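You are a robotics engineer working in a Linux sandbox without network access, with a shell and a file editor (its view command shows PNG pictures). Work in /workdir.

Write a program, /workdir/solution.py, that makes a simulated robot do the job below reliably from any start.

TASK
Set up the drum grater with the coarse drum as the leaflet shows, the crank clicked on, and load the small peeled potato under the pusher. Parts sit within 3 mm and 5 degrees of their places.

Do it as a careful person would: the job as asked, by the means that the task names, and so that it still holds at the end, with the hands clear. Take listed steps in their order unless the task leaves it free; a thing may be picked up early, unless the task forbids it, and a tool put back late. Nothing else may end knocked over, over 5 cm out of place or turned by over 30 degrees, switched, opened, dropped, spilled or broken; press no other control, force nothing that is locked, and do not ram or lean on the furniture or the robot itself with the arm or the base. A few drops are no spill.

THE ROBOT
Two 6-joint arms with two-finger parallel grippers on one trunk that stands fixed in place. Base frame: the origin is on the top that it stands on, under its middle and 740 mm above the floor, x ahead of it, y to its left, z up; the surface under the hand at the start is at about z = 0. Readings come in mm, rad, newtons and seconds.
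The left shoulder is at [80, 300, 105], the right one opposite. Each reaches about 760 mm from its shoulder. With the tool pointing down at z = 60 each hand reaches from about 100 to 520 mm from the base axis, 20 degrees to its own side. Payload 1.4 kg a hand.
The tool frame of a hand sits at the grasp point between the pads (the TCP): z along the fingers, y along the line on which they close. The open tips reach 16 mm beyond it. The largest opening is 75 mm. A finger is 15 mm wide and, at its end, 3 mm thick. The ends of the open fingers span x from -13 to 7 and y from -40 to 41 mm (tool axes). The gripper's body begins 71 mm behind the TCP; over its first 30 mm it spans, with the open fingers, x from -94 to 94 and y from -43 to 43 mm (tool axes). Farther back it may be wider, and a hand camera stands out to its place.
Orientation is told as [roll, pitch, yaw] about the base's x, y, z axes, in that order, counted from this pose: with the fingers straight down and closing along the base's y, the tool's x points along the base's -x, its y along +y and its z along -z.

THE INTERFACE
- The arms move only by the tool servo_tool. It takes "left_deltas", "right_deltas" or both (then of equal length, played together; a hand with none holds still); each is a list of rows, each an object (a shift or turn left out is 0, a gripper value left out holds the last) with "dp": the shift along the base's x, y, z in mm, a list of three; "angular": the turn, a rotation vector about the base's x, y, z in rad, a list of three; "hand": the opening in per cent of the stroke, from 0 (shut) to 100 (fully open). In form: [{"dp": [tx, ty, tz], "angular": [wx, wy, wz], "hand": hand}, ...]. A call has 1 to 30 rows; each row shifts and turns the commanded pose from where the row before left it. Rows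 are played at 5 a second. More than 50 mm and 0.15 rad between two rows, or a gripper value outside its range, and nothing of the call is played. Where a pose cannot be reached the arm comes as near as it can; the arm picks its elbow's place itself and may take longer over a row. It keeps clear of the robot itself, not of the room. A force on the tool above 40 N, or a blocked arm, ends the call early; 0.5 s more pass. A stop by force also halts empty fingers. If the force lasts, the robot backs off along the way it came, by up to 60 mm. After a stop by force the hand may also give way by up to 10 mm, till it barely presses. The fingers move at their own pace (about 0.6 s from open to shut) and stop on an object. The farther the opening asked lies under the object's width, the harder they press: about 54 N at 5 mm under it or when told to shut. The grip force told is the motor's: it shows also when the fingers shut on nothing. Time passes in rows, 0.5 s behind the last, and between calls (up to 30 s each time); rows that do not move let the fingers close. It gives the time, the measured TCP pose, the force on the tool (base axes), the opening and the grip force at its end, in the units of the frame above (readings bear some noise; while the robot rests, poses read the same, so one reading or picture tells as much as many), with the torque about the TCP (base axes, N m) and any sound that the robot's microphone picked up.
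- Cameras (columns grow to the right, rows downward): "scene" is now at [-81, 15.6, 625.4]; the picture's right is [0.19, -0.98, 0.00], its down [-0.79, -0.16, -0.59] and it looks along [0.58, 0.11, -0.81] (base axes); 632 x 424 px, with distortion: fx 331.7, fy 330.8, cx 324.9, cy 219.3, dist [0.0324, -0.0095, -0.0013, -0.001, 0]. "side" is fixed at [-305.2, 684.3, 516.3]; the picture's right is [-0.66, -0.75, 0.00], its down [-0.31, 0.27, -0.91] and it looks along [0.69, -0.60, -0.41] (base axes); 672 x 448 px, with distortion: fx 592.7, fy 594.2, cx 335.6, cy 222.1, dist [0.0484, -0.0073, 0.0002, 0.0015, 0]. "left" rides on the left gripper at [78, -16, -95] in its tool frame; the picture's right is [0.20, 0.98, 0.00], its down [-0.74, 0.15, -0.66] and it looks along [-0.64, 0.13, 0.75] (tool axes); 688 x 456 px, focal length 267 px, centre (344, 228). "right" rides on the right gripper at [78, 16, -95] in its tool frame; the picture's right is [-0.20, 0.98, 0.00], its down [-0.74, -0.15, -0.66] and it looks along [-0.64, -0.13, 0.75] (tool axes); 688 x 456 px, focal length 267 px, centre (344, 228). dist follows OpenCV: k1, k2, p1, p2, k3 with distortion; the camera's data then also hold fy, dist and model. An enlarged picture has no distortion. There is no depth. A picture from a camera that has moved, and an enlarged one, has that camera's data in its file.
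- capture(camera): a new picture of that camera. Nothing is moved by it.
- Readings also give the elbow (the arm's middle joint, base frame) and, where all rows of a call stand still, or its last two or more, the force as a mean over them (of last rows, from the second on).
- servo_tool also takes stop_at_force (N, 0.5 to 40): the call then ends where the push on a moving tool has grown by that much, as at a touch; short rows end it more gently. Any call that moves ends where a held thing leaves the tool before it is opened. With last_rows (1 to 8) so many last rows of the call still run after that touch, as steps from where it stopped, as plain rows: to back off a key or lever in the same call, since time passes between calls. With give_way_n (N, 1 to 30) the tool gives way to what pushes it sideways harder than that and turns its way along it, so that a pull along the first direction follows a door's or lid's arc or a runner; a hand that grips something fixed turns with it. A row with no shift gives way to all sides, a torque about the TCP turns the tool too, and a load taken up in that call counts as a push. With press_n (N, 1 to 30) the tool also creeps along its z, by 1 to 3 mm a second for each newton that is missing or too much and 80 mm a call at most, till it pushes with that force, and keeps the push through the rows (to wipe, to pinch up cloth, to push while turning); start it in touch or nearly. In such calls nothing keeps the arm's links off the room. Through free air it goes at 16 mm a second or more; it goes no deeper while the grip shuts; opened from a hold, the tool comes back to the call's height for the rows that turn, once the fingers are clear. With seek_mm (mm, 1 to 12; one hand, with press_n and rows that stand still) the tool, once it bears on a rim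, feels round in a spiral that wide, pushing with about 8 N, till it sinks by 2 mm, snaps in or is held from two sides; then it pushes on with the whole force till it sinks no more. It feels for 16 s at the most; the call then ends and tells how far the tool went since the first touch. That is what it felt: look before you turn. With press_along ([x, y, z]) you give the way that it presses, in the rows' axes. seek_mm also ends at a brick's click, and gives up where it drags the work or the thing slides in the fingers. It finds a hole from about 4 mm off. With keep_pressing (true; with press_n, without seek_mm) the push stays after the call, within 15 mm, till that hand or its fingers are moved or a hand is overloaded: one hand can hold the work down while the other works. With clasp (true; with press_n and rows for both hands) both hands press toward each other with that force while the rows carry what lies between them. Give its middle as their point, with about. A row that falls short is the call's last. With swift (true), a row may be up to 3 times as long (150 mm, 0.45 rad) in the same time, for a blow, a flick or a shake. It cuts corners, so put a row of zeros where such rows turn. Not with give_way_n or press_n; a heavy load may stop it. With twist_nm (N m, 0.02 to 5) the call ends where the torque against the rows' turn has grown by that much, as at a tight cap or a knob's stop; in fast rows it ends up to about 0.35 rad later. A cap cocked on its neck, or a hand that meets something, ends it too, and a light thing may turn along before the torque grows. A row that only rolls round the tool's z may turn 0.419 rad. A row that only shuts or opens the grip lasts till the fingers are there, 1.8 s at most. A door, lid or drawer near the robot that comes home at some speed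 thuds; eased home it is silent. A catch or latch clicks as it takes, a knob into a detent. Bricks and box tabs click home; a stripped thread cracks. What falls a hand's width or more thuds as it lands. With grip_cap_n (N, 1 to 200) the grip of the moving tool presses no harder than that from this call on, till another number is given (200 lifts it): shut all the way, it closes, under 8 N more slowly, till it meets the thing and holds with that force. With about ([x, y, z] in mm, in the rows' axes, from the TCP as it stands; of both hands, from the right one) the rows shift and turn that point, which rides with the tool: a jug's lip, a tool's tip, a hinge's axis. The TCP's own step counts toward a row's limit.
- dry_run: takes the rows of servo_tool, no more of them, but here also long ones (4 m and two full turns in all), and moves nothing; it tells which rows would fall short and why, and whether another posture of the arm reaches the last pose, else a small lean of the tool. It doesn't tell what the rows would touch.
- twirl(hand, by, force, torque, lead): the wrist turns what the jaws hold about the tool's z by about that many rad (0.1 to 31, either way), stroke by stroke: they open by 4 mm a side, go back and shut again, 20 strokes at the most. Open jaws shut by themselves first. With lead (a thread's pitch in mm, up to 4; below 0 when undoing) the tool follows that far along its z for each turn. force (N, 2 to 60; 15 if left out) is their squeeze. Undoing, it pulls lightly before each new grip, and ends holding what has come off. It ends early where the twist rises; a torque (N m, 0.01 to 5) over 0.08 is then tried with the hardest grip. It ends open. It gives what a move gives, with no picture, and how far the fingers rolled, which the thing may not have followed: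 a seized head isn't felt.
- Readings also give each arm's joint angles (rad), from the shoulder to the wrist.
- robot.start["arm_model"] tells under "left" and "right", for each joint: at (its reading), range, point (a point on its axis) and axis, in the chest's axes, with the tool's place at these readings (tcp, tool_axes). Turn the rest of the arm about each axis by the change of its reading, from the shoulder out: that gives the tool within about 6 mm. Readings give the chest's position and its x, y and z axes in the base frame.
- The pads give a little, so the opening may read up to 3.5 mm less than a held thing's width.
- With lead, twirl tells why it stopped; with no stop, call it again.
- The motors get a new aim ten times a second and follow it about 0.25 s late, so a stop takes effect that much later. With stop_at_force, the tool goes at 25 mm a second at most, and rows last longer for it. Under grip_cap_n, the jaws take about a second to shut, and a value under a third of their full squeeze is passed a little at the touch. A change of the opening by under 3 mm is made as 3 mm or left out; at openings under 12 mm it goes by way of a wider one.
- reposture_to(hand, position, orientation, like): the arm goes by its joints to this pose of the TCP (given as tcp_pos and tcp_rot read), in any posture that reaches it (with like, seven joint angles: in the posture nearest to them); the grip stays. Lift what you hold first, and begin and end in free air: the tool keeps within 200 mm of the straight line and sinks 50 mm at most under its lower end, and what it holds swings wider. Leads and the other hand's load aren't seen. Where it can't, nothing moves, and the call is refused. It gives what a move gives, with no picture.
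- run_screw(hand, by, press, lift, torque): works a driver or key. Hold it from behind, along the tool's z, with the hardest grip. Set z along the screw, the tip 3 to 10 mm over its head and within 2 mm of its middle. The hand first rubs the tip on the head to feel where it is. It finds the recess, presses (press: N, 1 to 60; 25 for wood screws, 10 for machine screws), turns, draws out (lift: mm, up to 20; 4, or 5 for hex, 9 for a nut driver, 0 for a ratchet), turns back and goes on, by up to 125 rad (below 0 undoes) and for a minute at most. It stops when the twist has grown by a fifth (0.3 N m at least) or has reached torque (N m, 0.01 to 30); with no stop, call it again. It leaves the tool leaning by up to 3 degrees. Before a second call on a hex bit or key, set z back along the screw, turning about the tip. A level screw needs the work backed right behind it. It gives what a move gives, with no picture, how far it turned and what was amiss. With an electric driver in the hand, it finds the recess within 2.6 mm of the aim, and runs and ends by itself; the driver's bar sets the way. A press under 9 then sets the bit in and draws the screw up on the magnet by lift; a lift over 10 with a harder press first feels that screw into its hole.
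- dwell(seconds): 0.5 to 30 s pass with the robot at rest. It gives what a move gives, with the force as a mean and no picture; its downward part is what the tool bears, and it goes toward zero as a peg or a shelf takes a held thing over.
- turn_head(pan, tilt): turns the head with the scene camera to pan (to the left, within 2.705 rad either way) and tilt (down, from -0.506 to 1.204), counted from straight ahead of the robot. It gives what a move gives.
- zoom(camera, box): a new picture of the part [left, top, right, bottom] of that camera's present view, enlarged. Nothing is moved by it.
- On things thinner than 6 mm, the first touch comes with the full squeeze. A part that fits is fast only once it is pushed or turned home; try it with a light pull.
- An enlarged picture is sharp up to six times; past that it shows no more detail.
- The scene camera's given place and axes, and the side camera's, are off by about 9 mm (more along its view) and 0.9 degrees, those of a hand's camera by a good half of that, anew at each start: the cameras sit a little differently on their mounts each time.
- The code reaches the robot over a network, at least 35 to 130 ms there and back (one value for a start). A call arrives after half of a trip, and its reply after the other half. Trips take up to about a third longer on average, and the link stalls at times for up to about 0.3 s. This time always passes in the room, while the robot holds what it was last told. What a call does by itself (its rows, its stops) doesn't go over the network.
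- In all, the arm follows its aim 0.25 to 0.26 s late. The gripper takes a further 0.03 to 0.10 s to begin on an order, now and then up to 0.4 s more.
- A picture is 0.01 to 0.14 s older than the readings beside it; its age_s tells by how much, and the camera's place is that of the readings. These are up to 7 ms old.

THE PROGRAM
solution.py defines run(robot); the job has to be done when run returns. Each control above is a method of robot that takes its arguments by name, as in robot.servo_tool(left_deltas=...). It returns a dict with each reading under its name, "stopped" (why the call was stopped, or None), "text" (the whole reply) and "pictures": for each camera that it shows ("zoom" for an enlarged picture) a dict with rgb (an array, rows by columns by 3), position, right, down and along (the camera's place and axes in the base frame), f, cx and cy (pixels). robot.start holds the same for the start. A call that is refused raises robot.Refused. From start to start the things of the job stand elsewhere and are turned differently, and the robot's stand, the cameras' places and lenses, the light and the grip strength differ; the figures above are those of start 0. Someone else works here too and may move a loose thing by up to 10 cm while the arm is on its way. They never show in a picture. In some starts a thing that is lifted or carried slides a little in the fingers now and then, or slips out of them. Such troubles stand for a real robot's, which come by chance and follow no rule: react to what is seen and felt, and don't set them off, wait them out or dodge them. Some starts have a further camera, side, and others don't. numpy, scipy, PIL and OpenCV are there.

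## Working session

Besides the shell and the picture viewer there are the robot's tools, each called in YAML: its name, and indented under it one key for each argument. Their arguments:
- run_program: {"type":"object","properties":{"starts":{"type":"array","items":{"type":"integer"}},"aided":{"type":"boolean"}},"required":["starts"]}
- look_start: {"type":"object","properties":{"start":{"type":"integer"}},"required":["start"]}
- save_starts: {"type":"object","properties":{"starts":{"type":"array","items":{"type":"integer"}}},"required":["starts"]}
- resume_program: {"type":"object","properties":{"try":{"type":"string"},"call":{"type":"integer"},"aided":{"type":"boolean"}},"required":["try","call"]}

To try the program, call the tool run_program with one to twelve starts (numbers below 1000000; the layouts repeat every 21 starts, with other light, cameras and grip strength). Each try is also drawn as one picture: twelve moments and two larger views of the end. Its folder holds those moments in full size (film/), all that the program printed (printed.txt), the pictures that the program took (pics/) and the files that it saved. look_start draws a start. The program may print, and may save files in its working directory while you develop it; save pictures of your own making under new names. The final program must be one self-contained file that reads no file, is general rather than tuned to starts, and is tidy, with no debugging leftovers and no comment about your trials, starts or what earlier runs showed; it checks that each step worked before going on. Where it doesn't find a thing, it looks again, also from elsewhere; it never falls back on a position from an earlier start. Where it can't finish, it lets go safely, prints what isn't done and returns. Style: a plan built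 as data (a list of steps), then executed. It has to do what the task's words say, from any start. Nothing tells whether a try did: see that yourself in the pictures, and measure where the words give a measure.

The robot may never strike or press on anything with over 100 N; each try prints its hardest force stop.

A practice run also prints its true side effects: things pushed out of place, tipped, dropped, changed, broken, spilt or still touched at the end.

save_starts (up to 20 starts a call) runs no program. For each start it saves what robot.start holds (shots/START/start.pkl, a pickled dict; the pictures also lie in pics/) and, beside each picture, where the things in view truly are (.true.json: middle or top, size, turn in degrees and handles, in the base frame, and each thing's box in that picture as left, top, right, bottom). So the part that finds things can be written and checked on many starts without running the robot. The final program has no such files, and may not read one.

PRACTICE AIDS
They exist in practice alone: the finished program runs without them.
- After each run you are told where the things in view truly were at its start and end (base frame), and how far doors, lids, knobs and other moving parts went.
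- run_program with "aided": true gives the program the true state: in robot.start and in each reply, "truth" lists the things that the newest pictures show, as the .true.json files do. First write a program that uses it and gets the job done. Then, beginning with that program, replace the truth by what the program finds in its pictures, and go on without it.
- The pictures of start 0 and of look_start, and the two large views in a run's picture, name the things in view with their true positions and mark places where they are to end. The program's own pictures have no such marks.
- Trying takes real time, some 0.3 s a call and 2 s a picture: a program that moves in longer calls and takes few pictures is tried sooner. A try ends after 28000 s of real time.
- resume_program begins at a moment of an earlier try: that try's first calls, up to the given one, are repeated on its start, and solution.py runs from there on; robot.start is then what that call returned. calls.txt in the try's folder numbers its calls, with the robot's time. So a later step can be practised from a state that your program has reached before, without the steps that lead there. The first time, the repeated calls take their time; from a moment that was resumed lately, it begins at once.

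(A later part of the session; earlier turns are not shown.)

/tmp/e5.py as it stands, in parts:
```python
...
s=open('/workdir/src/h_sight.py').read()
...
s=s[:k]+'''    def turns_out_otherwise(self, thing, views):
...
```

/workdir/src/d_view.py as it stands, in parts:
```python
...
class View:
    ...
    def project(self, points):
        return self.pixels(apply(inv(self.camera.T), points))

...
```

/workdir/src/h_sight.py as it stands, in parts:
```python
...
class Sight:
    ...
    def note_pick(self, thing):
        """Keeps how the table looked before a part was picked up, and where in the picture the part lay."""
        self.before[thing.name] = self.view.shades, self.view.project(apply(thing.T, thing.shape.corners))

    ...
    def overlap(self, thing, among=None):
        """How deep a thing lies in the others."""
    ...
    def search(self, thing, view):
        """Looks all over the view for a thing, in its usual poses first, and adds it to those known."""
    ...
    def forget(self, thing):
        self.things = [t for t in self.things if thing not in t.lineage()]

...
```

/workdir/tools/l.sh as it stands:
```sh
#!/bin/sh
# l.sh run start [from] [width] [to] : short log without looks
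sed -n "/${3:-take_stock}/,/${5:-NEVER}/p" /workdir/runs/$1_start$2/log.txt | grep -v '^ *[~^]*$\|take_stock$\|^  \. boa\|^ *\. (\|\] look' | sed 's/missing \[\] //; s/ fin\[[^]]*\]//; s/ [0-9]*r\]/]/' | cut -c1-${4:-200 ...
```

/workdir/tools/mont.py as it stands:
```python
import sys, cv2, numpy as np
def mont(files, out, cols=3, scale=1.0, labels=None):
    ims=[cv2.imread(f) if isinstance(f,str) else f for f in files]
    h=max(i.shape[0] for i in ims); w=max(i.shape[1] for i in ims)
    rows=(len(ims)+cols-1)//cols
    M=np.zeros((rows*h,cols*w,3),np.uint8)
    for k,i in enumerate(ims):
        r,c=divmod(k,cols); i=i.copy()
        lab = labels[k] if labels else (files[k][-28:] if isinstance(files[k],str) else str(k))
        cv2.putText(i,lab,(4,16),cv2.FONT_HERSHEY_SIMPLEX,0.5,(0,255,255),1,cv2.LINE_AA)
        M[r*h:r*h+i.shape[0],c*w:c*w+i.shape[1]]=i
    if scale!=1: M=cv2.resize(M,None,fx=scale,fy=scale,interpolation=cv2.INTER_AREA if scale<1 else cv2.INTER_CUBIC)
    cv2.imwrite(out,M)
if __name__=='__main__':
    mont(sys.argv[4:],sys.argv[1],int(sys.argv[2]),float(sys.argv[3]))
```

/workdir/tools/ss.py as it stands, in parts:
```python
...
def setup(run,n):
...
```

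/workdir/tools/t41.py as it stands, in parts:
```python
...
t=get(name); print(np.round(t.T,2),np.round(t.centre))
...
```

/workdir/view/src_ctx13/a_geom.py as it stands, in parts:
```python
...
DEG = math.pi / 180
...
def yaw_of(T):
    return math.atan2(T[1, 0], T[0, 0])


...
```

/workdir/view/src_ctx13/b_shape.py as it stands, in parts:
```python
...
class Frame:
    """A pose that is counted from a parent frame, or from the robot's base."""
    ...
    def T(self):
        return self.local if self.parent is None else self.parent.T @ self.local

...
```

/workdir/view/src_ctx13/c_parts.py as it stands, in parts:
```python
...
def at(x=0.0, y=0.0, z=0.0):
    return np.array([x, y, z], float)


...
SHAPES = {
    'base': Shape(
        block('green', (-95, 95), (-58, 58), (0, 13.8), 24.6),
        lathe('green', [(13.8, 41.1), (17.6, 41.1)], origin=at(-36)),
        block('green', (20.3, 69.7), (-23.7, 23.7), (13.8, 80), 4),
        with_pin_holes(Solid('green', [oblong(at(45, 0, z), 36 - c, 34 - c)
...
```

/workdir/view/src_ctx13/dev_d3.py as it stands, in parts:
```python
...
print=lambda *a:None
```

```bash
cd /workdir/tools; export OMP_NUM_THREADS=1; ./l.sh 040 1019 | sed -n '/DROPPED housing/,$p' | head -30 | cut -c1-220; ls ../runs/040_start1019/*survey* | head -12; ./l.sh 040 1020 | sed -n '/DROPPED pin/,$p' | head -24 | cut -c1-220; ls ../runs/040_start1020/*survey* | tail -12
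```

```text
    [252 322s] DROPPED housing [326. -31. 226.]
    [252 322s] TROUBLE dropped
  [252 322s] withdraw right
    . opening 0.0
  [268 342s] survey 29 dru[304,218,39] pus[393,-324,47] pot[223,283,22] cra[298,-275,21] pin[286,-151,32] bas[284,31,52] bow<0.0 1.4> hou[481,26,44]
[268 342s] TRUTH housing [493.0, 26.0, 31.0] 90 seen [481.  26.  44.] up [1.   0.06 0.05] 0.4
[268 342s] fit housing
  . [1.9 1.9 9.5 inf]
  [268 342s] pick right housing grip([22.  0. 62.] w63 back68)
    [274 368s] TROUBLE the housing is not where it was
  [290 384s] survey 31 dru[304,218,39] pus[393,-324,47] pot[223,283,22] cra[298,-275,21] pin[286,-151,32] bas[284,31,52] bow<0.0 1.5> hou[482,26,45]
[290 384s] TRUTH housing [493.0, 26.0, 31.0] 90 seen [482.  26.  45.] up [-1.   -0.06  0.06] 0.4
[290 384s] fit housing
  . [ 6.9  7.  10.2  inf]
  [290 384s] pick right housing grip([-22.   0.  62.] w63 back67)
    [295 412s] TROUBLE the housing is not where it was
  [310 428s] survey 33 missing ['housing'] dru[304,218,39] pus[393,-324,47] pot[223,283,22] cra[298,-275,21] pin[286,-151,32] bas[284,31,52] bow<0.0 1.4>
  [324 453s] survey 34 missing ['housing'] dru[304,218,39] pus[393,-324,47] pot[223,283,22] cra[298,-275,21] pin[286,-151,32] bas[284,31,52] bow<0.0 1.4>
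    . news 51.2 of 82 boa69 boa86 bas69 fin72 dru52 bow72 pus77 pin67
    [335 488s] seek 35 right missing ['housing']
    . news 30.7 of 72 boa82 bas44 cra56
    [345 524s] seek 36 left missing ['housing']
    . news 13.0 of 84 boa85 boa63 bas56 fin62 dru58 bow63 pus67 cra58 pin56
    [355 557s] seek 37 left missing ['housing']
    . news 7.4 of 96 boa68 boa80 bas67 fin72 dru53 bow69 cra57 pin52
    [364 584s] seek 38 right missing ['housing']
[366 605s] TRUTH housing [493.0, 26.0, 31.0] 90 seen None up None None
[366 605s] fit housing
  [366 605s] TROUBLE the housing is not to be seen
  [376 605s] survey 39 missing ['housing'] dru[304,217,39] pus[395,-324,48] pot[223,283,22] cra[297,-275,21] pin[286,-153,31] bas[284,31,52] bow<0.0 1.5>
../runs/040_start1019/v001_survey.jpg
../runs/040_start1019/v003_survey.jpg
../runs/040_start1019/v008_survey.jpg
../runs/040_start1019/v013_survey.jpg
../runs/040_start1019/v023_survey.jpg
../runs/040_start1019/v029_survey.jpg
../runs/040_start1019/v031_survey.jpg
../runs/040_start1019/v033_survey.jpg
../runs/040_start1019/v034_survey.jpg
../runs/040_start1019/v039_survey.jpg
../runs/040_start1019/v040_survey.jpg
../runs/040_start1019/v045_survey.jpg
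    [621 846s] DROPPED pin [ 236. -319.   79.]
    [621 846s] TROUBLE dropped
  [621 846s] withdraw right
    . opening 0.0
  [636 857s] survey 70 bas[256,-138,52] dru[259,58,39] pus[339,-528,43] pot[222,163,32] cra[250,-441,21] bow<0.0 1.2> hou<0.1 0.1> pin[270,-250,20]
[636 857s] TRUTH pin [275.0, -252.0, 12.0] 85 seen [ 270. -250.   20.] up [0.06 0.05 1.  ] 0.65
[636 857s] fit pin
  . [ 6.3  6.3 12.5  inf]
  [636 857s] pick right pin grip([60.  0.  0.] w7 back48)
    [654 884s] TROUBLE the right hand is held off the pin
  [671 897s] survey 73 bas[256,-138,52] dru[259,58,39] pus[339,-528,43] pot[222,163,32] cra[250,-441,21] bow<0.0 1.2> hou<0.3 0.2> pin[274,-252,13]
[671 897s] TRUTH pin [275.0, -252.0, 12.0] 85 seen [ 274. -252.   13.] up [0.07 0.22 0.97] 0.65
[671 897s] fit pin
  . [inf inf inf inf] [inf inf inf inf] [inf inf inf inf]
  [671 897s] TROUBLE no hand gets at the pin
  [681 897s] survey 74 bas[256,-138,52] dru[259,58,39] pus[339,-528,43] pot[222,163,32] cra[250,-441,21] bow<0.0 1.2> hou<0.4 0.1> pin[270,-250,20]
[681 897s] TRUTH pin [275.0, -252.0, 12.0] 85 seen [ 270. -250.   20.] up [0.05 0.04 1.  ] 0.67
[681 897s] fit pin
  . [ 6.4  6.4 12.5  inf]
  [681 897s] pick right pin grip([60.  0.  0.] w7 back48)
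    [699 942s] TROUBLE the right hand is held off the pin
  [716 955s] survey 77 bas[256,-138,52] dru[259,58,39] pus[339,-528,43] pot[222,163,32] cra[250,-441,21] bow<0.0 1.1> hou<0.4 0.2> pin[274,-252,13]
[716 955s] TRUTH pin [275.0, -252.0, 12.0] 85 seen [ 274. -252.   13.] up [0.06 0.22 0.97] 0.67
[716 955s] fit pin
../runs/040_start1020/v045_survey.jpg
../runs/040_start1020/v051_survey.jpg
../runs/040_start1020/v066_survey.jpg
../runs/040_start1020/v070_survey.jpg
../runs/040_start1020/v073_survey.jpg
../runs/040_start1020/v074_survey.jpg
../runs/040_start1020/v077_survey.jpg
../runs/040_start1020/v078_survey.jpg
../runs/040_start1020/v081_survey.jpg
../runs/040_start1020/v082_survey.jpg
../runs/040_start1020/v085_survey.jpg
../runs/040_start1020/v086_survey.jpg
```

```bash
cd /workdir/tools; export OMP_NUM_THREADS=1; cat > t49.py <<'EOF'
from ss import *
ims=[]
for run,n,c in (('040_start1019',29,(493,26,31)),('040_start1020',73,(275,-252,12))):
    S,view=setup(run,n); p=view.project(at(*c)).astype(int); ims.append(view.rgb[p[1]-110:p[1]+110,p[0]-150:p[0]+150,::-1].copy())
    im=cv2.imread('/workdir/runs/%s/v%03d_survey.jpg'%(run,n)); ims.append(im[p[1]-110:p[1]+110,p[0]-150:p[0]+150])
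for f in ('040_start1019/v030_right','040_start1020/v072_right'):
    ims.append(cv2.resize(cv2.imread('/workdir/runs/%s.jpg'%f),(300,220),interpolation=cv2.INTER_AREA))
mont(ims,'/workdir/view/a.jpg',3,2.1,['']*6)
EOF
python t49.py
```

```text
(no output)
```

View /workdir/view/a.jpg

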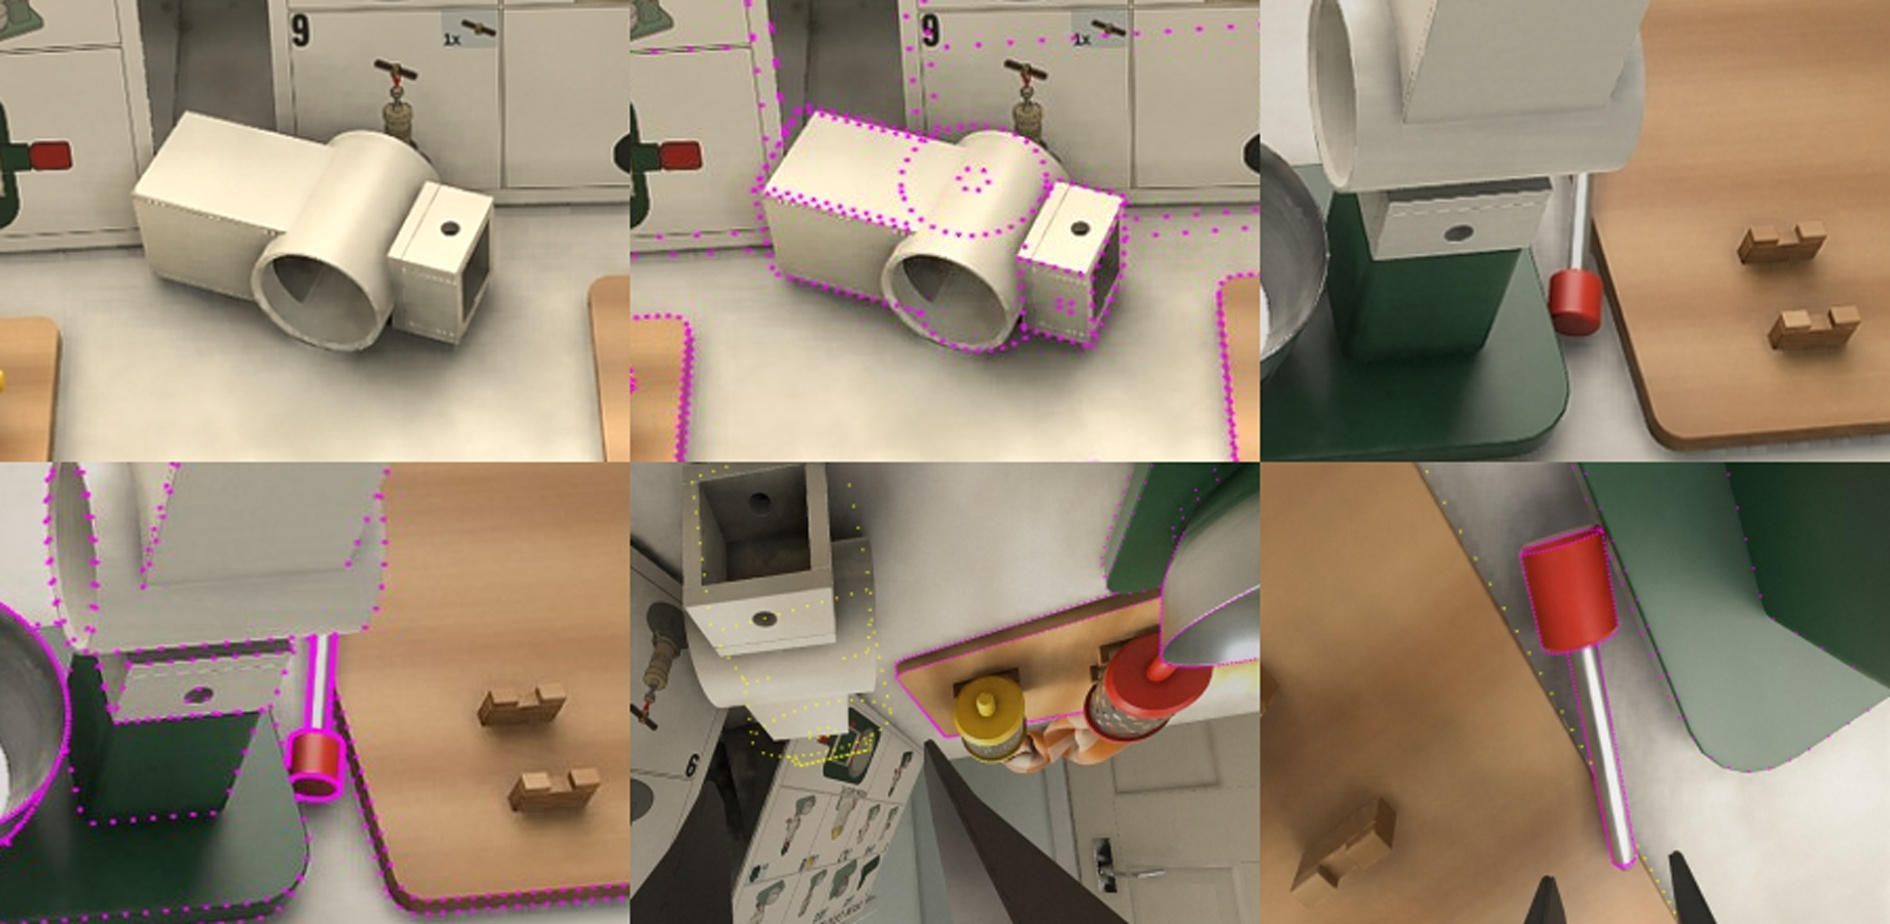

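```bash
cd /workdir/tools; export OMP_NUM_THREADS=1; grep -n "leaflet" ../src/c_parts.py; python t41.py 040_start1020 73 pin | cut -c1-190; cat > t50.py <<'EOF'
from ss import *
S0,v0=setup('040_start1019',23); S0.view=v0; S0.note_pick(S0['housing']); ref=S0.before
S,view=setup('040_start1019',29); S.forget(S['housing']); S.before=ref
L=[t for t in S.things if t.name=='leaflet']
for l in L: print(np.round(l.T[:3,3]),yaw_of(l.T)/DEG,np.round(l.centre))
S.things=[t for t in S.things if t not in L]
th=Frame('housing',shape=SHAPES['housing']); print(S.search(th,view),th.centre,th.support,th.T[2,:3]); print([S.overlap(th,[l]) for l in L])
EOF
python t50.py
```

```text
36:def leaflet_shape():
80:    'leaflet': leaflet_shape(),
90:    'board': [[Z]], 'leaflet': [[Z]], 'base': [[Z]],
100:ROUGHNESS = {'potato': 1.0, 'leaflet': 0.7}    # mm, where a shape is known less well than usual
[[ 9.4000e-01  3.0000e-01 -1.4000e-01  2.3949e+02]
 [-3.2000e-01  9.3000e-01 -1.8000e-01 -2.4058e+02]
 [ 7.0000e-02  2.2000e-01  9.7000e-01  1.0120e+01]
 [ 0.0000e+00  0.0000e+00  0.0000e+00  1.0000e+00]] [ 274. -252.   13.]
board [ 305. -385.   -0.] 89; board [310. 118.   0.] 93; leaflet [468. 140.  -0.] 0; leaflet [ 460. -322.   -0.] 1; base [ 256. -138.   -0.] -91; fine drum [361. 118.  40.] -86; drum [256. 1
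left 1331 reach 4385
   pt[62.  0.  0.] w11 z[-0.2 -0.8 -0.5] y[ 0.7  0.2 -0.6] x[-0.6  0.5 -0.6] room 0.41 -2base -3tabl -2boar 7bowl 9base -3hous
   pt[62.  0.  0.] w11 z[-0.2 -0.8 -0.5] y[ 0.7  0.2 -0.6] x[-0.6  0.5 -0.6] room 0.41 -2base -3tabl -2boar 7bowl 9base -3hous
   pt[62.  0.  0.] w11 z[-0.4 -0.8 -0.5] y[ 0.7  0.1 -0.7] x[-0.6  0.6 -0.5] room 0.12 -1base -4tabl -3boar -0bowl 13base 12hous
   pt[62.  0.  0.] w11 z[-0.2 -0.8 -0.5] y[ 0.5  0.4 -0.8] x[-0.8  0.5 -0.3] room 0.41 4bowl -4tabl -3boar 20hous 8base -2hous
   pt[62.  0.  0.] w11 z[-0.2 -0.8 -0.5] y[ 0.5  0.4 -0.8] x[-0.8  0.5 -0.3] room 0.41 4bowl -4tabl -3boar 20hous 8base -2hous
   pt[68.  0.  0.] w7 z[-0.1 -0.9 -0.4] y[ 0.2  0.3 -0.9] x[-1.   0.2 -0.1] room 0.65 -4base -4base -3boar 8base 1base -1hous
   pt[68.  0.  0.] w7 z[-0.1 -0.9 -0.4] y[ 0.2  0.3 -0.9] x[-1.   0.2 -0.1] room 0.65 -4base -4base -3boar 8base 1base -1hous
   pt[44.  0.  0.] w7 z[-0.4 -0.8 -0.4] y[ 0.2  0.3 -0.9] x[-0.9  0.5 -0. ] room 0.35 -3base -5base -1base 17base 2base -1hous
   pt[44.  0.  0.] w7 z[-0.4 -0.8 -0.4] y[ 0.2  0.3 -0.9] x[-0.9  0.5 -0. ] room 0.35 -3base -5base -1base 17base 2base -1hous
   pt[62.  0.  0.] w11 z[-0.4 -0.8 -0.4] y[ 0.5  0.2 -0.9] x[-0.8  0.6 -0.3] room 0.10 3bowl -5tabl -3boar 3bowl 8base 0hous
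   pt[62.  0.  0.] w11 z[-0.4 -0.8 -0.4] y[ 0.5  0.2 -0.9] x[-0.8  0.6 -0.3] room 0.10 3bowl -5tabl -3boar 3bowl 8base 0hous
   pt[62.  0.  0.] w11 z[-0.3 -0.9 -0.4] y[ 0.5  0.2 -0.9] x[-0.8  0.4 -0.4] room 0.49 1bowl -5tabl -3boar 3bowl 1base 11hous
   pt[62.  0.  0.] w11 z[-0.3 -0.9 -0.4] y[ 0.5  0.2 -0.9] x[-0.8  0.4 -0.4] room 0.49 1bowl -5tabl -3boar 3bowl 1base 11hous
   pt[56.  0.  0.] w7 z[-0.4 -0.8 -0.4] y[ 0.2  0.3 -0.9] x[-0.9  0.5 -0. ] room 0.29 2bowl -3base -1boar 21bowl 3base -5hous
right 1331 reach 6526
   pt[62.  0.  0.] w11 z[-0.1 -0.2 -1. ] y[-0.3  0.9 -0.1] x[-0.9 -0.3  0.2] room 0.26 -0hous 3boar -0boar 1hous 14hous 6hous
   pt[68.  0.  0.] w7 z[ 0.1  0.2 -1. ] y[0.3 0.9 0.2] x[-0.9  0.3 -0.1] room 0.55 3hous -1boar 1boar 12hous 23hous 6hous
   pt[68.  0.  0.] w7 z[ 0.1  0.2 -1. ] y[0.3 0.9 0.2] x[-0.9  0.3 -0.1] room 0.55 3hous -1boar 1boar 12hous 23hous 6hous
   pt[56.  0.  0.] w7 z[ 0.1  0.  -1. ] y[0.3 0.9 0. ] x[-0.9  0.3 -0.1] room 0.50 -1hous -1boar -0boar 3hous 4hous 6hous
   pt[56.  0.  0.] w7 z[ 0.1  0.  -1. ] y[0.3 0.9 0. ] x[-0.9  0.3 -0.1] room 0.50 -1hous -1boar -0boar 3hous 4hous 6hous
   pt[32.  0.  0.] w7 z[ 0.4  0.4 -0.8] y[0.2 0.8 0.5] x[-0.9  0.4 -0.2] room 0.44 23crad -1boar 1boar 45tabl 14crad 28hous
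   pt[32.  0.  0.] w7 z[ 0.4  0.4 -0.8] y[0.2 0.8 0.5] x[-0.9  0.4 -0.2] room 0.44 23crad -1boar 1boar 45tabl 14crad 28hous
   pt[62.  0.  0.] w11 z[-0.1 -0.  -1. ] y[-0.3  1.  -0. ] x[-1.  -0.3  0.1] room 0.35 9hous -0boar -1boar 7hous 5hous 2hous
   pt[62.  0.  0.] w11 z[-0.1  0.  -1. ] y[0. 1. 0.] x[-1.   0.   0.1] room 0.35 5hous -0boar -1boar 7hous 18hous 7hous
   pt[62.  0.  0.] w11 z[-0.1  0.  -1. ] y[0. 1. 0.] x[-1.   0.   0.1] room 0.35 5hous -0boar -1boar 7hous 18hous 7hous
   pt[32.  0.  0.] w7 z[-0.1  0.1 -1. ] y[0.3 0.9 0. ] x[-0.9  0.3  0.1] room 0.38 -0hous -1boar 1boar 3hous 2hous -1hous
   pt[32.  0.  0.] w7 z[-0.1  0.1 -1. ] y[0.3 0.9 0. ] x[-0.9  0.3  0.1] room 0.38 -0hous -1boar 1boar 3hous 2hous -1hous
   pt[68.  0.  0.] w7 z[ 0.3  0.1 -0.9] y[0.3 0.9 0.2] x[-0.9  0.3 -0.2] room 0.68 11hous -1boar 1boar 13hous 16hous 7hous
   pt[68.  0.  0.] w7 z[ 0.3  0.1 -0.9] y[0.3 0.9 0.2] x[-0.9  0.3 -0.2] room 0.68 11hous -1boar 1boar 13hous 16hous 7hous
[523. 310.  -0.] -1.5667930717053649 [621. 308. 136.]
[ 511. -174.   -0.] 0.6892543914598905 [ 609. -173.  136.]
True [493.4026792   25.98105445  30.70877992] 0.6197614336430295 [-0.01871352 -0.9994537   0.02724176]
[np.float64(-2.9883489534888117), np.float64(11.075442230032117)]
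```

```bash
cd /workdir/tools; ./l.sh 040 1020 | sed -n '/^\[217/,/^\[621/p' | head -75 | cut -c1-200; sed -n '/^\[1079/,/^\[1221/p' ../runs/040_start1016/log.txt | cut -c1-230 | head -60
```

```text
[217 252s] TRUTH housing [409.0, -112.0, 31.0] 90 seen [ 407. -112.   32.] up [ 0. -1.  0.] 0.69
[217 252s] fit housing
  . [ 3.2  3.2 13.4  inf]
  [217 252s] pick right housing grip([  0.   0. 110.] w58 back66)
    . alike 30:0
    . opening 57.7
    [241 290s] TROUBLE the housing is not where it was
  [241 290s] withdraw right
    . <<242 stopped in row 1 (right hand): the held thing left the tool; the commanded pose is now the measured one>> opening 0.0
  [257 307s] survey 32 bas[256,-138,52] dru[259,58,39] pus[339,-528,43] pot[222,163,32] cra[250,-441,21] pin[236,-316,29] bow<0.0 1.2> hou[410,-99,32]
[257 307s] TRUTH housing [411.0, -99.0, 31.0] 90 seen [410. -99.  32.] up [ 0.01 -1.   -0.  ] 0.7
[257 307s] fit housing
  . [ 3.3  3.3 13.4  inf]
  [257 307s] pick right housing grip([  0.   0. 110.] w58 back66)
    . alike 20:0
    . opening 57.7 alike 7:0
  . seat inf seat inf
  [298 358s] TROUBLE the housing lies askew in the fingers
  [298 358s] withdraw right
    . opening 57.7
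  [301 385s] set_aside right
    [301 385s] put_down right 
      . alike 16:2
      [318 407s] let_go right
  [334 425s] survey 39 bas[256,-138,52] dru[259,58,39] pus[339,-528,43] pot[222,163,32] cra[250,-441,21] pin[236,-316,29] bow<0.0 1.2> hou[413,-97,32]
[334 425s] TRUTH housing [414.0, -97.0, 31.0] 90 seen [413. -97.  32.] up [ 0.01 -1.    0.  ] 0.7
[334 425s] fit housing
  . [ 8.3  8.3 13.4  inf]
  [334 425s] pick right housing grip([  0.   0. 110.] w58 back66)
    . alike 22:0
    . opening 57.7 alike 15:1
  . seat inf seat inf
  [368 472s] TROUBLE the housing lies askew in the fingers
  [368 472s] withdraw right
    . opening 57.7
  [371 498s] set_aside right
    [371 498s] put_down right 
      . alike 14:0
      [387 521s] let_go right
  [403 539s] survey 45 bas[256,-138,52] dru[259,58,39] pus[339,-528,43] pot[222,163,32] cra[250,-441,21] pin[236,-316,29] bow<0.0 1.2> hou[417,-94,32]
[403 539s] TRUTH housing [418.0, -94.0, 31.0] 90 seen [417. -94.  32.] up [ 0.01 -1.    0.  ] 0.69
[403 539s] fit housing
  . [13.4 13.5 13.4  inf]
  [403 539s] pick right housing grip([  0.   0. 110.] w58 back66)
    . alike 22:1
    . opening 57.7 alike 11:1
  . seat inf seat inf
  [434 583s] TROUBLE the housing lies askew in the fingers
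  [434 583s] withdraw right
    . opening 57.7
  [437 610s] set_aside right
    [437 610s] put_down right 
      . alike 21:1
      [452 629s] let_go right
  [468 646s] survey 51 bas[256,-138,52] dru[259,58,39] pus[339,-528,43] pot[222,163,32] cra[250,-441,21] pin[236,-316,29] bow<0.0 1.3> hou[73,-128,32]
[468 646s] TRUTH housing [74.0, -128.0, 31.0] 90 seen [  73. -128.   32.] up [-0.01 -1.   -0.01] 0.74
[468 646s] fit housing
  . [ 3.   3.5 13.4  inf]
  [468 646s] pick right housing grip([  0.   0. 110.] w58 back66)
    . alike 20:0
    . opening 57.7 alike 1:2
  . pass 13.5
  [491 683s] hand_over right  grip([  0.   0. 140.] w54 back63)
    . alike 14:0
    . alike 17:1
    . opening 53.5
    [525 722s] let_go right left hand
    . alike 10:1
  . seat 5.0
  [534 740s] insert left
    . watch 0.82 of 15 alike 28:1
    . off 0.8 0.4 (1.9) (1.5) (0.9) (0.7) (0.7) (0.7) alike 52:5
    . off 0.7 0.6 35.5~0.7/0/1 26.8~0.9/0/1 18.9~0.5/0/1 8.0~1.0/0/1 6.3~1.0/0/2 6.2~1.2/1/3 5.4~1.2/2/2 5.0~1.5/3/2 4.8~1.3/4/6 4.2~2.1/5/9 4.0~2.3/7/12 3.0~0.7/7/12 2.8~1.1/7/11 left -2.2
  [574 782s] let_go left base
  [595 809s] survey 66 bas[256,-138,52] dru[259,58,39] pus[339,-528,43] pot[222,163,32] cra[250,-441,21] pin[236,-316,29] bow<0.0 1.2> hou<-0.2 0.4>
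[1079 1551s 2144r] TRUTH crank [287.0, -289.0, 21.0] 90 seen [ 287. -290.   21.] up [ 0.   -1.    0.01] 0.64
[1079 1551s 2144r] slide_on_crank crank
  . [inf inf inf inf] [inf inf inf inf] [inf inf inf inf]
  [1079 1551s 2154r] pick right crank grip([12.  0.  0.] w23 back48)
    [1084 1577s 2170r] look 123 s:hou79,cra51,pin75 r:boa48,bas74,cra53 | cra 1.0/1.1
    . (1.2) (1.5) (0.3)
    [1089 1581s 2175r] look 124 s:hou81,cra51,pin76 r:bas73,cra49 | cra 0.9/0.4
    . (13.6 F14) (11.5 F20)
    [1092 1586s 2179r] TROUBLE the right hand is held off the crank
[1092 1586s 2179r] take_stock
  . boa65 boa63 pus69 pot83 bas58 fin60 cra55 bow70 hou73 pin77 dru56
  [1108 1600s 2198r] survey 125 missing [] pus[397,-537,42] pot[171,209,22] bow<0.0 1.0> hou<-0.0 0.6> bas[279,-134,52] pin<0.9 2.7> fin[364,51,40] dru<0.3 0.3> cra[301,-285,21]
[1108 1600s 2198r] TRUTH crank [301.0, -284.0, 21.0] 90 seen [ 301. -285.   21.] up [-0.   -1.   -0.02] 0.64
[1108 1600s 2198r] slide_on_crank crank
  . [inf inf inf inf] [inf inf inf inf] [inf inf inf inf]
  [1108 1600s 2202r] pick right crank grip([12.  0.  0.] w23 back48)
    [1113 1616s 2212r] look 126 s:hou81,cra51,pin75 r:bas62,cra66 | cra 3.9/1.7
    . (2.8 F1) (0.8) (0.4)
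    [1118 1620s 2217r] look 127 s:hou82,cra51,pin74 r:cra62 | cra 0.8/0.6
    . (2.0) (0.7) (1.0) (0.6) (0.3)
    [1125 1626s 2224r] look 128 s:hou83,cra40,pin75 r:cra44 | cra 1.3/1.1
    . (2.1 F2) (1.0) (0.8) (0.4)
    [1130 1630s 2229r] look 129 s:hou83,cra41,pin76 r:cra45 | cra 1.1/0.4
    . opening 23.5 <<1132 stopped in row 9 (right hand): the held thing left the tool; the commanded pose is now the measured one>>
    [1132 1635s 2234r] TROUBLE a move ended early: stopped in row 9 (right hand): the held thing left the tool; the commanded pose is now the measured one
[1132 1635s 2234r] take_stock
  [1132 1635s 2234r] withdraw right
    . opening 0.0
  . boa76 boa62 pus69 pot83 bas58 fin61 bow70 hou74 pin78 dru55
  [1147 1647s 2254r] survey 130 missing [] pus[397,-537,42] pot[171,209,22] bow<0.0 1.0> hou<0.1 0.4> bas[279,-134,52] pin<0.9 2.8> fin[364,51,40] dru<0.3 0.5> cra[299,-288,21]
[1147 1647s 2254r] TRUTH crank [299.0, -287.0, 21.0] 90 seen [ 299. -288.   21.] up [ 0.   -1.   -0.01] 0.63
[1147 1647s 2254r] slide_on_crank crank
  . [inf inf inf inf] [inf inf inf inf] [inf inf inf inf]
  [1147 1647s 2258r] pick right crank grip([12.  0.  0.] w23 back48)
    [1152 1666s 2271r] look 131 s:hou82,cra51,pin75 r:bas76,cra56 | cra 1.1/0.9
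    . (2.1 F1) (1.1) (1.2) (1.2) (0.7) (1.2) (2.2 F1)
    [1161 1673s 2278r] look 132 s:hou81,cra51,pin77 r:bas72,cra52 | cra 1.5/0.5
    . (13.7 F14) (9.6 F14)
    [1164 1679s 2282r] TROUBLE the right hand is held off the crank
[1164 1679s 2282r] take_stock
  . boa64 boa63 pus65 pot83 bas57 fin61 cra24 bow70 hou74 pin77 dru55
  [1180 1693s 2313r] survey 133 missing [] pus[401,-538,42] pot[171,209,22] bow<0.0 1.0> hou<0.1 0.5> bas[279,-134,52] pin<0.9 2.9> fin[364,51,40] dru<0.3 0.2> cra[314,-282,21]
[1180 1693s 2313r] TRUTH crank [314.0, -282.0, 21.0] 90 seen [ 314. -282.   21.] up [-0.01 -1.   -0.02] 0.53
[1180 1693s 2313r] slide_on_crank crank
  . [inf inf inf inf] [inf inf inf inf] [inf inf inf inf]
  [1180 1693s 2316r] pick right crank grip([12.  0.  0.] w23 back48)
    [1185 1720s 2334r] look 134 s:hou83,cra46,pin77 r:bas74,cra65 | cra 3.3/1.5
    . (0.3)
    [1188 1722s 2338r] look 135 s:hou83,cra46,pin75 r:bas67,cra62 | cra 0.7/0.7
    . (0.8) (0.7) (0.6) (0.4)
    [1194 1728s 2344r] look 136 s:hou83,cra37,pin77 r:cra40 | cra 2.1/1.0
    . (2.5 F2) (1.0) (0.7) (0.9) (0.4)
    [1200 1733s 2351r] look 137 s:hou83,cra38,pin77 r:cra42 | cra 0.9/0.8
    . opening 23.5
    [1204 1738s 2362r] look 138 s:hou84,cra44,pin77 r:boa44,bas71,cra53 | cra 0.6/0.6
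  . rest 26.2
  [1204 1738s 2371r] put_down right 
    [1206 1754s 2395r] DROPPED crank [ 310. -326.   94.]
    [1206 1754s 2395r] TROUBLE dropped
[1206 1754s 2395r] take_stock
```

```bash
cd /workdir; cat src/g_arm.py
```

```text
# ----------------------------------------------------------------------------
# Moving the arms
# ----------------------------------------------------------------------------

LOG = []  # DEV
STROKE = 75.0
STIFFNESS = np.array([80, 80, 80, 10, 10, 10]) * 1e3      # N mm per rad
DEAD_BAND = np.array([5.5, 15.5, 15, 16, 14, 10]) * 1e-3  # rad: how far a joint stops short of its aim
SCATTER = np.array([1.9, 2.8, 3.7, 3.4, 2.9, 2.4]) * 1e-3  # rad: how much that varies from move to move
BACKLASH = np.array([2.7, 0, 0, 0, 0, 0]) * 1e-3          # rad, to either side, where gravity does not take it up
PASSING_ERROR = 0.38 * DEG                                # of a joint's reading: the part that changes with the posture
NO_WRENCH = np.zeros(6)
BACKING = 3.0                                             # N: how much harder than the push a backer pushes at least


class Trouble(Exception):
    """Something went wrong that another go may mend."""


def succeeds(action, *arguments):
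    """Runs an action; a trouble in it is told, and ends only that action."""
    try:
        action(*arguments)
    except Exception as trouble:
        print('Trouble: %s.' % trouble)
        return False
    return True


def wrench_at(hand, point, force, torque=(0, 0, 0)):
    """A force at a point and a torque, as a wrench about the tool."""
    return np.concatenate([force, np.cross(point - hand[:3, 3], force) + torque])


def error_modes(side, q):
    """How the joints lie off their readings by each of an arm's errors.

    These are the joints' lasting errors, a shift and a lean of the whole arm, and the joints' passing errors.
    """
    J, whole = jacobian(side, q), np.eye(6)
    whole[:3, 3:] = np.cross(np.eye(3), forward(side, q)[:3, 3] - at(300, 0, 100)).T
    weighted = J.T * [1, 1, 1, 1e4, 1e4, 1e4]
    return np.hstack([np.eye(6), np.linalg.solve(weighted @ J + 100 * np.eye(6), weighted @ whole), np.eye(6)])


def first_spread(side, q):
    """The covariance of these errors at the start, where they turn the tool more than they shift it."""
    J, lasting = jacobian(side, q), np.zeros((18, 9))
    lasting[:9, :6] = np.vstack([np.eye(6), -J[:3]]) * [0.3, 0.3, 0.3, 2, 1, 2]
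    lasting[:6, 6:] = np.linalg.inv(J)[:, 3:] * 1.1
    joints = np.array([0.3, 0.6, 0.3, 0.3, 0.3, 0.3]) * DEG
    own = np.concatenate([joints, [1.2] * 3, [0.5 * DEG] * 3, [PASSING_ERROR] * 6])
    return lasting @ lasting.T * DEG ** 2 + np.diag(own ** 2)


class Arm:
    """One arm: where it truly is, and the aims that bring its soft, sticky joints elsewhere."""

    def __init__(self, side, reply):
        self.side, self.held = side, None
        self.hand, self.links = Frame(side + ' hand'), Frame(side + ' arm')
        self.camera = Frame(side, camera_mount(side), parent=self.hand)
        self.aim = self.read = inverse(side, read_pose(reply, side))[0]
        self.heading, self.lash, self.shy, self.tried = np.zeros(6), np.zeros(6), 0.0, []
        self.lag = np.column_stack([np.zeros(6), DEAD_BAND])
        self.lag_spread = np.tile(np.diag([0.004, 0.002]) ** 2, (6, 1, 1))
        self.errors, self.spread = np.zeros(18), first_spread(side, self.read)
        self.update(reply)

    @property
    def offset(self):
        return self.modes @ self.errors

    @property
    def q(self):
        return self.read + self.offset + self.lash

    def update(self, reply):
        read = inverse(self.side, read_pose(reply, self.side))[0]
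        self.moved = read - self.read
        self.lash = np.clip(self.lash - self.moved, -BACKLASH, BACKLASH)
        self.lag_spread[:, 0, 0] += 0.003 ** 2 * np.linalg.norm(self.moved)
        keep = np.concatenate([np.ones(12), np.full(6, math.exp(-np.linalg.norm(self.moved) / 0.7))])
        self.errors = keep * self.errors
        self.spread = np.outer(keep, keep) * self.spread + np.diag((1 - keep ** 2) * PASSING_ERROR ** 2)
        self.read, self.opening = read, float(np.clip(reply[self.side + '_opening'], 0, STROKE))
        self.force, self.modes = np.array(reply[self.side + '_ft_force']), error_modes(self.side, read)
        self.place()

    def place(self):
        self.root = np.linalg.cholesky(self.modes @ self.spread @ self.modes.T + np.eye(6) * (0.04 * DEG) ** 2)
        self.hand.local, self.hand.shape = forward(self.side, self.q), hand_shape(self.side, round(self.opening))
        self.hand.slack = jacobian(self.side, self.q) @ self.root
        self.links.shape = Balls(link_centres(self.side, self.q), LINK_RADII)

    def ghost(self, q, opening=None):
        """The hand and the links as they would stand in another posture."""
        return [Frame('hand', forward(self.side, q), hand_shape(self.side, round(opening or self.opening))),
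                Frame('arm', shape=Balls(link_centres(self.side, q), LINK_RADII))]

    def learn(self, S, u, covariance):
        """Takes in what a picture has told about the hand's pose, in units of a slack S no less than its own."""
        root = np.linalg.solve(jacobian(self.side, self.q), S)
        self.spread[12:, 12:] += root @ root.T - self.root @ self.root.T
        gain = self.spread @ self.modes.T @ np.linalg.inv(root).T
        self.errors = self.errors + gain @ u
        self.spread = self.spread - gain @ (np.eye(6) - covariance) @ gain.T
        self.place()

    def solve(self, T):
        q, room = inverse(self.side, T)
        if np.min(room) < 0:
            raise Trouble('the %s hand cannot reach there' % self.side)
        return q

    def load(self):
        """The wrench that bears what the hand holds."""
        if self.held is None:
            return NO_WRENCH
        return wrench_at(self.hand.T, self.held.centre, WEIGHTS[self.held.name] * Z)

    def rows(self, postures, wrench):
        """Rows that lead through the postures, aiming past the joints' friction."""
        wrench = wrench + self.load()
        last, aim, rows = self.q, forward(self.side, self.aim), []
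        moving = np.ptp([last, *postures], axis=0) > 0.0012
        self.heading, self.run = np.zeros(6), np.zeros(6)
        for q in postures:
            change, last = q - last, q
            heading = moving * np.where(np.abs(change) > 2e-4, np.sign(change), self.heading)
            self.run = np.where(heading == self.heading, self.run, 0) + np.abs(change)
            self.heading, self.bend = heading, jacobian(self.side, q).T @ wrench / STIFFNESS
            past = self.lag[:, 0] + np.where(heading, (self.lag[:, 1] + BACKLASH) * heading, -self.lash)
            offset = error_modes(self.side, q - self.offset - self.lash) @ self.errors
            self.aim = np.clip(q - offset + past + self.bend, Q_LOW, Q_HIGH)
            step = step_to(aim, forward(self.side, self.aim))
            count = int(max(np.linalg.norm(step[:3]) / 49, np.linalg.norm(step[3:]) / 0.147)) + 1
            rows += [{'dp': (step[:3] / count).tolist(), 'angular': (step[3:] / count).tolist()}] * count
            aim = forward(self.side, self.aim)
        return rows

    def adapt(self):
        """Learns each joint's sag and dead band from where a move through free air has left it."""
        for j, heading in enumerate(self.heading):
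            h, spread = np.array([1, heading]), self.lag_spread[j]
            surprise = self.aim[j] - self.bend[j] - self.read[j] - h @ self.lag[j]
            if surprise * heading > 0 or self.run[j] > 0.002 < self.moved[j] * heading or self.run[j] > 0.02:
                gain = spread @ h / (h @ spread @ h + SCATTER[j] ** 2)
                self.lag[j] += gain * surprise
                self.lag_spread[j] = spread - np.outer(gain, h @ spread) + np.eye(2) * 0.0003 ** 2

    def lose_aim(self):
        """After a stop, the aim lies about where the arm is."""
        self.aim, self.lag[:, 0] = self.read, 0
        self.lag_spread[:, 0, 0] += 0.01 ** 2

    def mended(self, T, point, weights):
        """A posture nearer to a pose by as few joints as will do, since each joint that moves adds scatter."""
        here = self.hand.T @ pose(point)
        J = jacobian(self.side, self.q)
        J[:3] += np.cross(J[3:].T, here[:3, 3] - self.hand.T[:3, 3]).T
        J, miss, choices = weights @ J, weights @ step_to(here, T @ pose(point)), []
        for used in itertools.product((0, 1), repeat=6):
            change = np.linalg.lstsq(J * used, miss, rcond=None)[0]
            scatter = 0.5 * ((J * used * SCATTER) ** 2).sum()
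            choices.append((((J @ change - miss) ** 2).sum() + scatter + 300 * change @ change, used, change))
        return self.q + min(choices, key=lambda choice: choice[:2])[2]

    def along_joints(self, goal, pace=1.0):
        """Postures on the straight way in joint space, slow at both ends."""
        poses = forward(self.side, np.linspace(self.q, goal, 9))
        mm, rad = 8 * np.max([gap(A, B) for A, B in zip(poses, poses[1:])], 0)
        count = int(1.5 * max(mm / 40, rad / 0.12) / pace) + 2
        t = np.arange(1, count + 1) / count
        return self.q + (3 * t ** 2 - 2 * t ** 3)[:, None] * (goal - self.q)

    def along_line(self, T, stride=8.0, partly=False):
        """Postures on the straight way to a pose of the hand; if partly, only as far as the arm reaches."""
        step = step_to(self.hand.T, T)
        count = int(max(np.linalg.norm(step[:3]) / stride, np.linalg.norm(step[3:]) * 180 / stride)) + 1
        poses = np.array([nudged(self.hand.T, step * k / count) for k in range(1, count + 1)])
        if partly:
            q, room = inverse(self.side, poses)
            return [self.q, *q[np.cumprod(room > -0.01) > 0]]
        return self.solve(poses)


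class Body:
    """Both arms, and the calls that move them."""

    def __init__(self, robot):
        self.robot, self.clicks = robot, 0
        self.arms = {side: Arm(side, robot.start) for side in SIDE}

    def note(self, reply):
        for arm in self.arms.values():
            arm.update(reply)
        self.clicks += bool(re.search(r'heard.*(snap|click)', reply['text']))
        return reply

    def play(self, paths, wrenches=None):
        """Plays postures for one arm or both; with wrenches the arms are taken to be in touch."""
        rows = {arm: arm.rows(path, (wrenches or {}).get(arm, NO_WRENCH)) for arm, path in paths.items()}
        count = max(map(len, rows.values()))
        for first in range(0, count, 30):
            reply = self.note(self.robot.servo_tool(**{
                arm.side + '_deltas': (own + [{}] * (count - len(own)))[first:first + 30]
                for arm, own in rows.items()}))
            cut = re.search(r'.*(stopped|out of reach|short by).*', reply['text'])
            if cut or reply['stopped']:
                for arm in rows:
                    arm.lose_aim()
                    arm.shy += 12 * ("robot's body" in reply['text'])
                raise Trouble('a move ended early: %s' % (reply['stopped'] or cut.group(0)))
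        for arm in paths if wrenches is None else ():
            arm.adapt()

    def line(self, arm, T, stride=8.0, partly=False):
        self.play({arm: arm.along_line(T, stride, partly)})

    def settle(self, arm, T, point=(0, 0, 0), way=(0, 0, 0)):
        """Goes to a pose, and mends it till a point of the hand's frame lies right, above all across a way.

        Gives how far off the hand stays.
        """
        weights = np.diag([1, 1, 1, 45, 45, 45.0])
        weights[:3, :3] -= 0.65 * np.outer(way, way)
        if gap(arm.hand.T, T)[0] > 5:
            self.line(arm, T, 5)
        offs = []
        for count in range(7):
            q = arm.mended(T, point, weights)
            offs.append(np.linalg.norm(weights @ step_to(arm.hand.T @ pose(point), T @ pose(point))))
            LOG.append('(%.1f' % offs[-1] + (' F%.0f)' % np.linalg.norm(arm.force) if offs[-1] > 2 else ')'))  # DEV
            is_stuck = count >= 2 and np.ptp(offs[-3:]) < 0.8
            is_blocked = min(offs[-3:]) > 2 and (is_stuck or np.linalg.norm(arm.force) > 6)
            if count == 6 or offs[-1] < 0.55 or is_blocked or np.abs(q - arm.q).max() < 0.0012:
                break
            self.play({arm: [q]})
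        return offs[-1]

    def advance(self, arm, goal, way, lead, limit, blend, backer=None):
        """Feels its way along a line toward a pose, pushing harder while it sticks; gives how far short it ends.

        lead is the point of the hand's frame that pushes, limit(distance) the hardest push at a
        distance from the goal, and blend(distance) how much of its drift off the line is mended.
        A backer is an arm that bears on the work from the other side and pushes back.
        """
        force, stuck, rubbing, backing, stand, clicks = 0.0, 0, 0.0, BACKING, backer and backer.q, self.clicks
        while stuck < 2 and self.clicks == clicks:
            tip = apply(arm.hand.T, lead)
            left = way @ (apply(goal, lead) - tip)
            if left < 0.4:
                break
            stride = min(left + 0.5, 3.0 if force or left < 10 or blend(left) == 1 else 6)
            drift = step_to(arm.hand.T @ pose(lead), shifted(goal, -left * way) @ pose(lead))
            T = shifted(nudged(arm.hand.T @ pose(lead), blend(left) * drift), stride * way) @ pose(-lead)
            paths, wrenches = {arm: arm.along_line(T, 3)}, {arm: wrench_at(T, apply(T, lead), force * way)}
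            if backer:
                paths[backer] = [stand]
                wrenches[backer] = wrench_at(backer.hand.T, apply(T, lead), -(force + backing) * way)
            self.play(paths, wrenches)
            moved, felt = way @ (apply(arm.hand.T, lead) - tip), -arm.force @ way
            LOG.append('%.1f~%.1f/%.0f/%.0f' % (left, np.linalg.norm(drift[:3]), force, felt) + ('/%.0f' % (backer.force @ way) if backer else ''))  # DEV
            if backer and force:
                backing = np.clip(backing + 0.5 * (felt + 2 - backer.force @ way), BACKING, 3 * BACKING)
            is_enough = max(force, felt - rubbing) >= limit(left)
            stuck = stuck + 1 if moved < 0.25 * stride and is_enough else 0
            if moved > 0.7 * stride and not force:
                rubbing = np.clip(felt, 0, 2)
            if moved < 0.4 * stride and not is_enough:
                force += max(1.0, 0.3 * force)
            elif moved > 1.1 * stride:
                force = max(0.0, 0.6 * force - 0.5)
            force = min(force, limit(left))
        return way @ (apply(goal, lead) - apply(arm.hand.T, lead))

    def drag(self, arm, poses, wrench, free, most):
        """Leads a thing that drags through poses, pulling along the free axes as much as it lags."""
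        wrench = wrench.copy()
        for T in poses:
            self.play({arm: arm.along_line(T, 6)}, {arm: wrench})
            J = jacobian(arm.side, arm.q)
            give = (J / STIFFNESS @ J.T)[np.ix_(free, free)]
            lag = step_to(arm.hand.T, T)[free]
            wrench[free] = np.clip(wrench[free] + 0.5 * np.linalg.solve(give, lag), -most, most)
            LOG.append(str(np.round(lag * [1, 1, 57][:len(lag)])) + str(np.round(wrench[free])))  # DEV

    def relax(self, *arms):
        """Takes the tension out of arms that are in touch."""
        for _ in range(1 + any(np.linalg.norm(arm.force) > 7 for arm in arms)):
            self.play({arm: [arm.q, arm.q] for arm in arms}, {})

    def fingers(self, arms, opening, force=200):
        rows = [{'hand': float(np.clip(100 * opening / STROKE, 0, 100))}, {}, {}]
        self.note(self.robot.servo_tool(**{arm.side + '_deltas': rows for arm in arms}, grip_cap_n=force))
```

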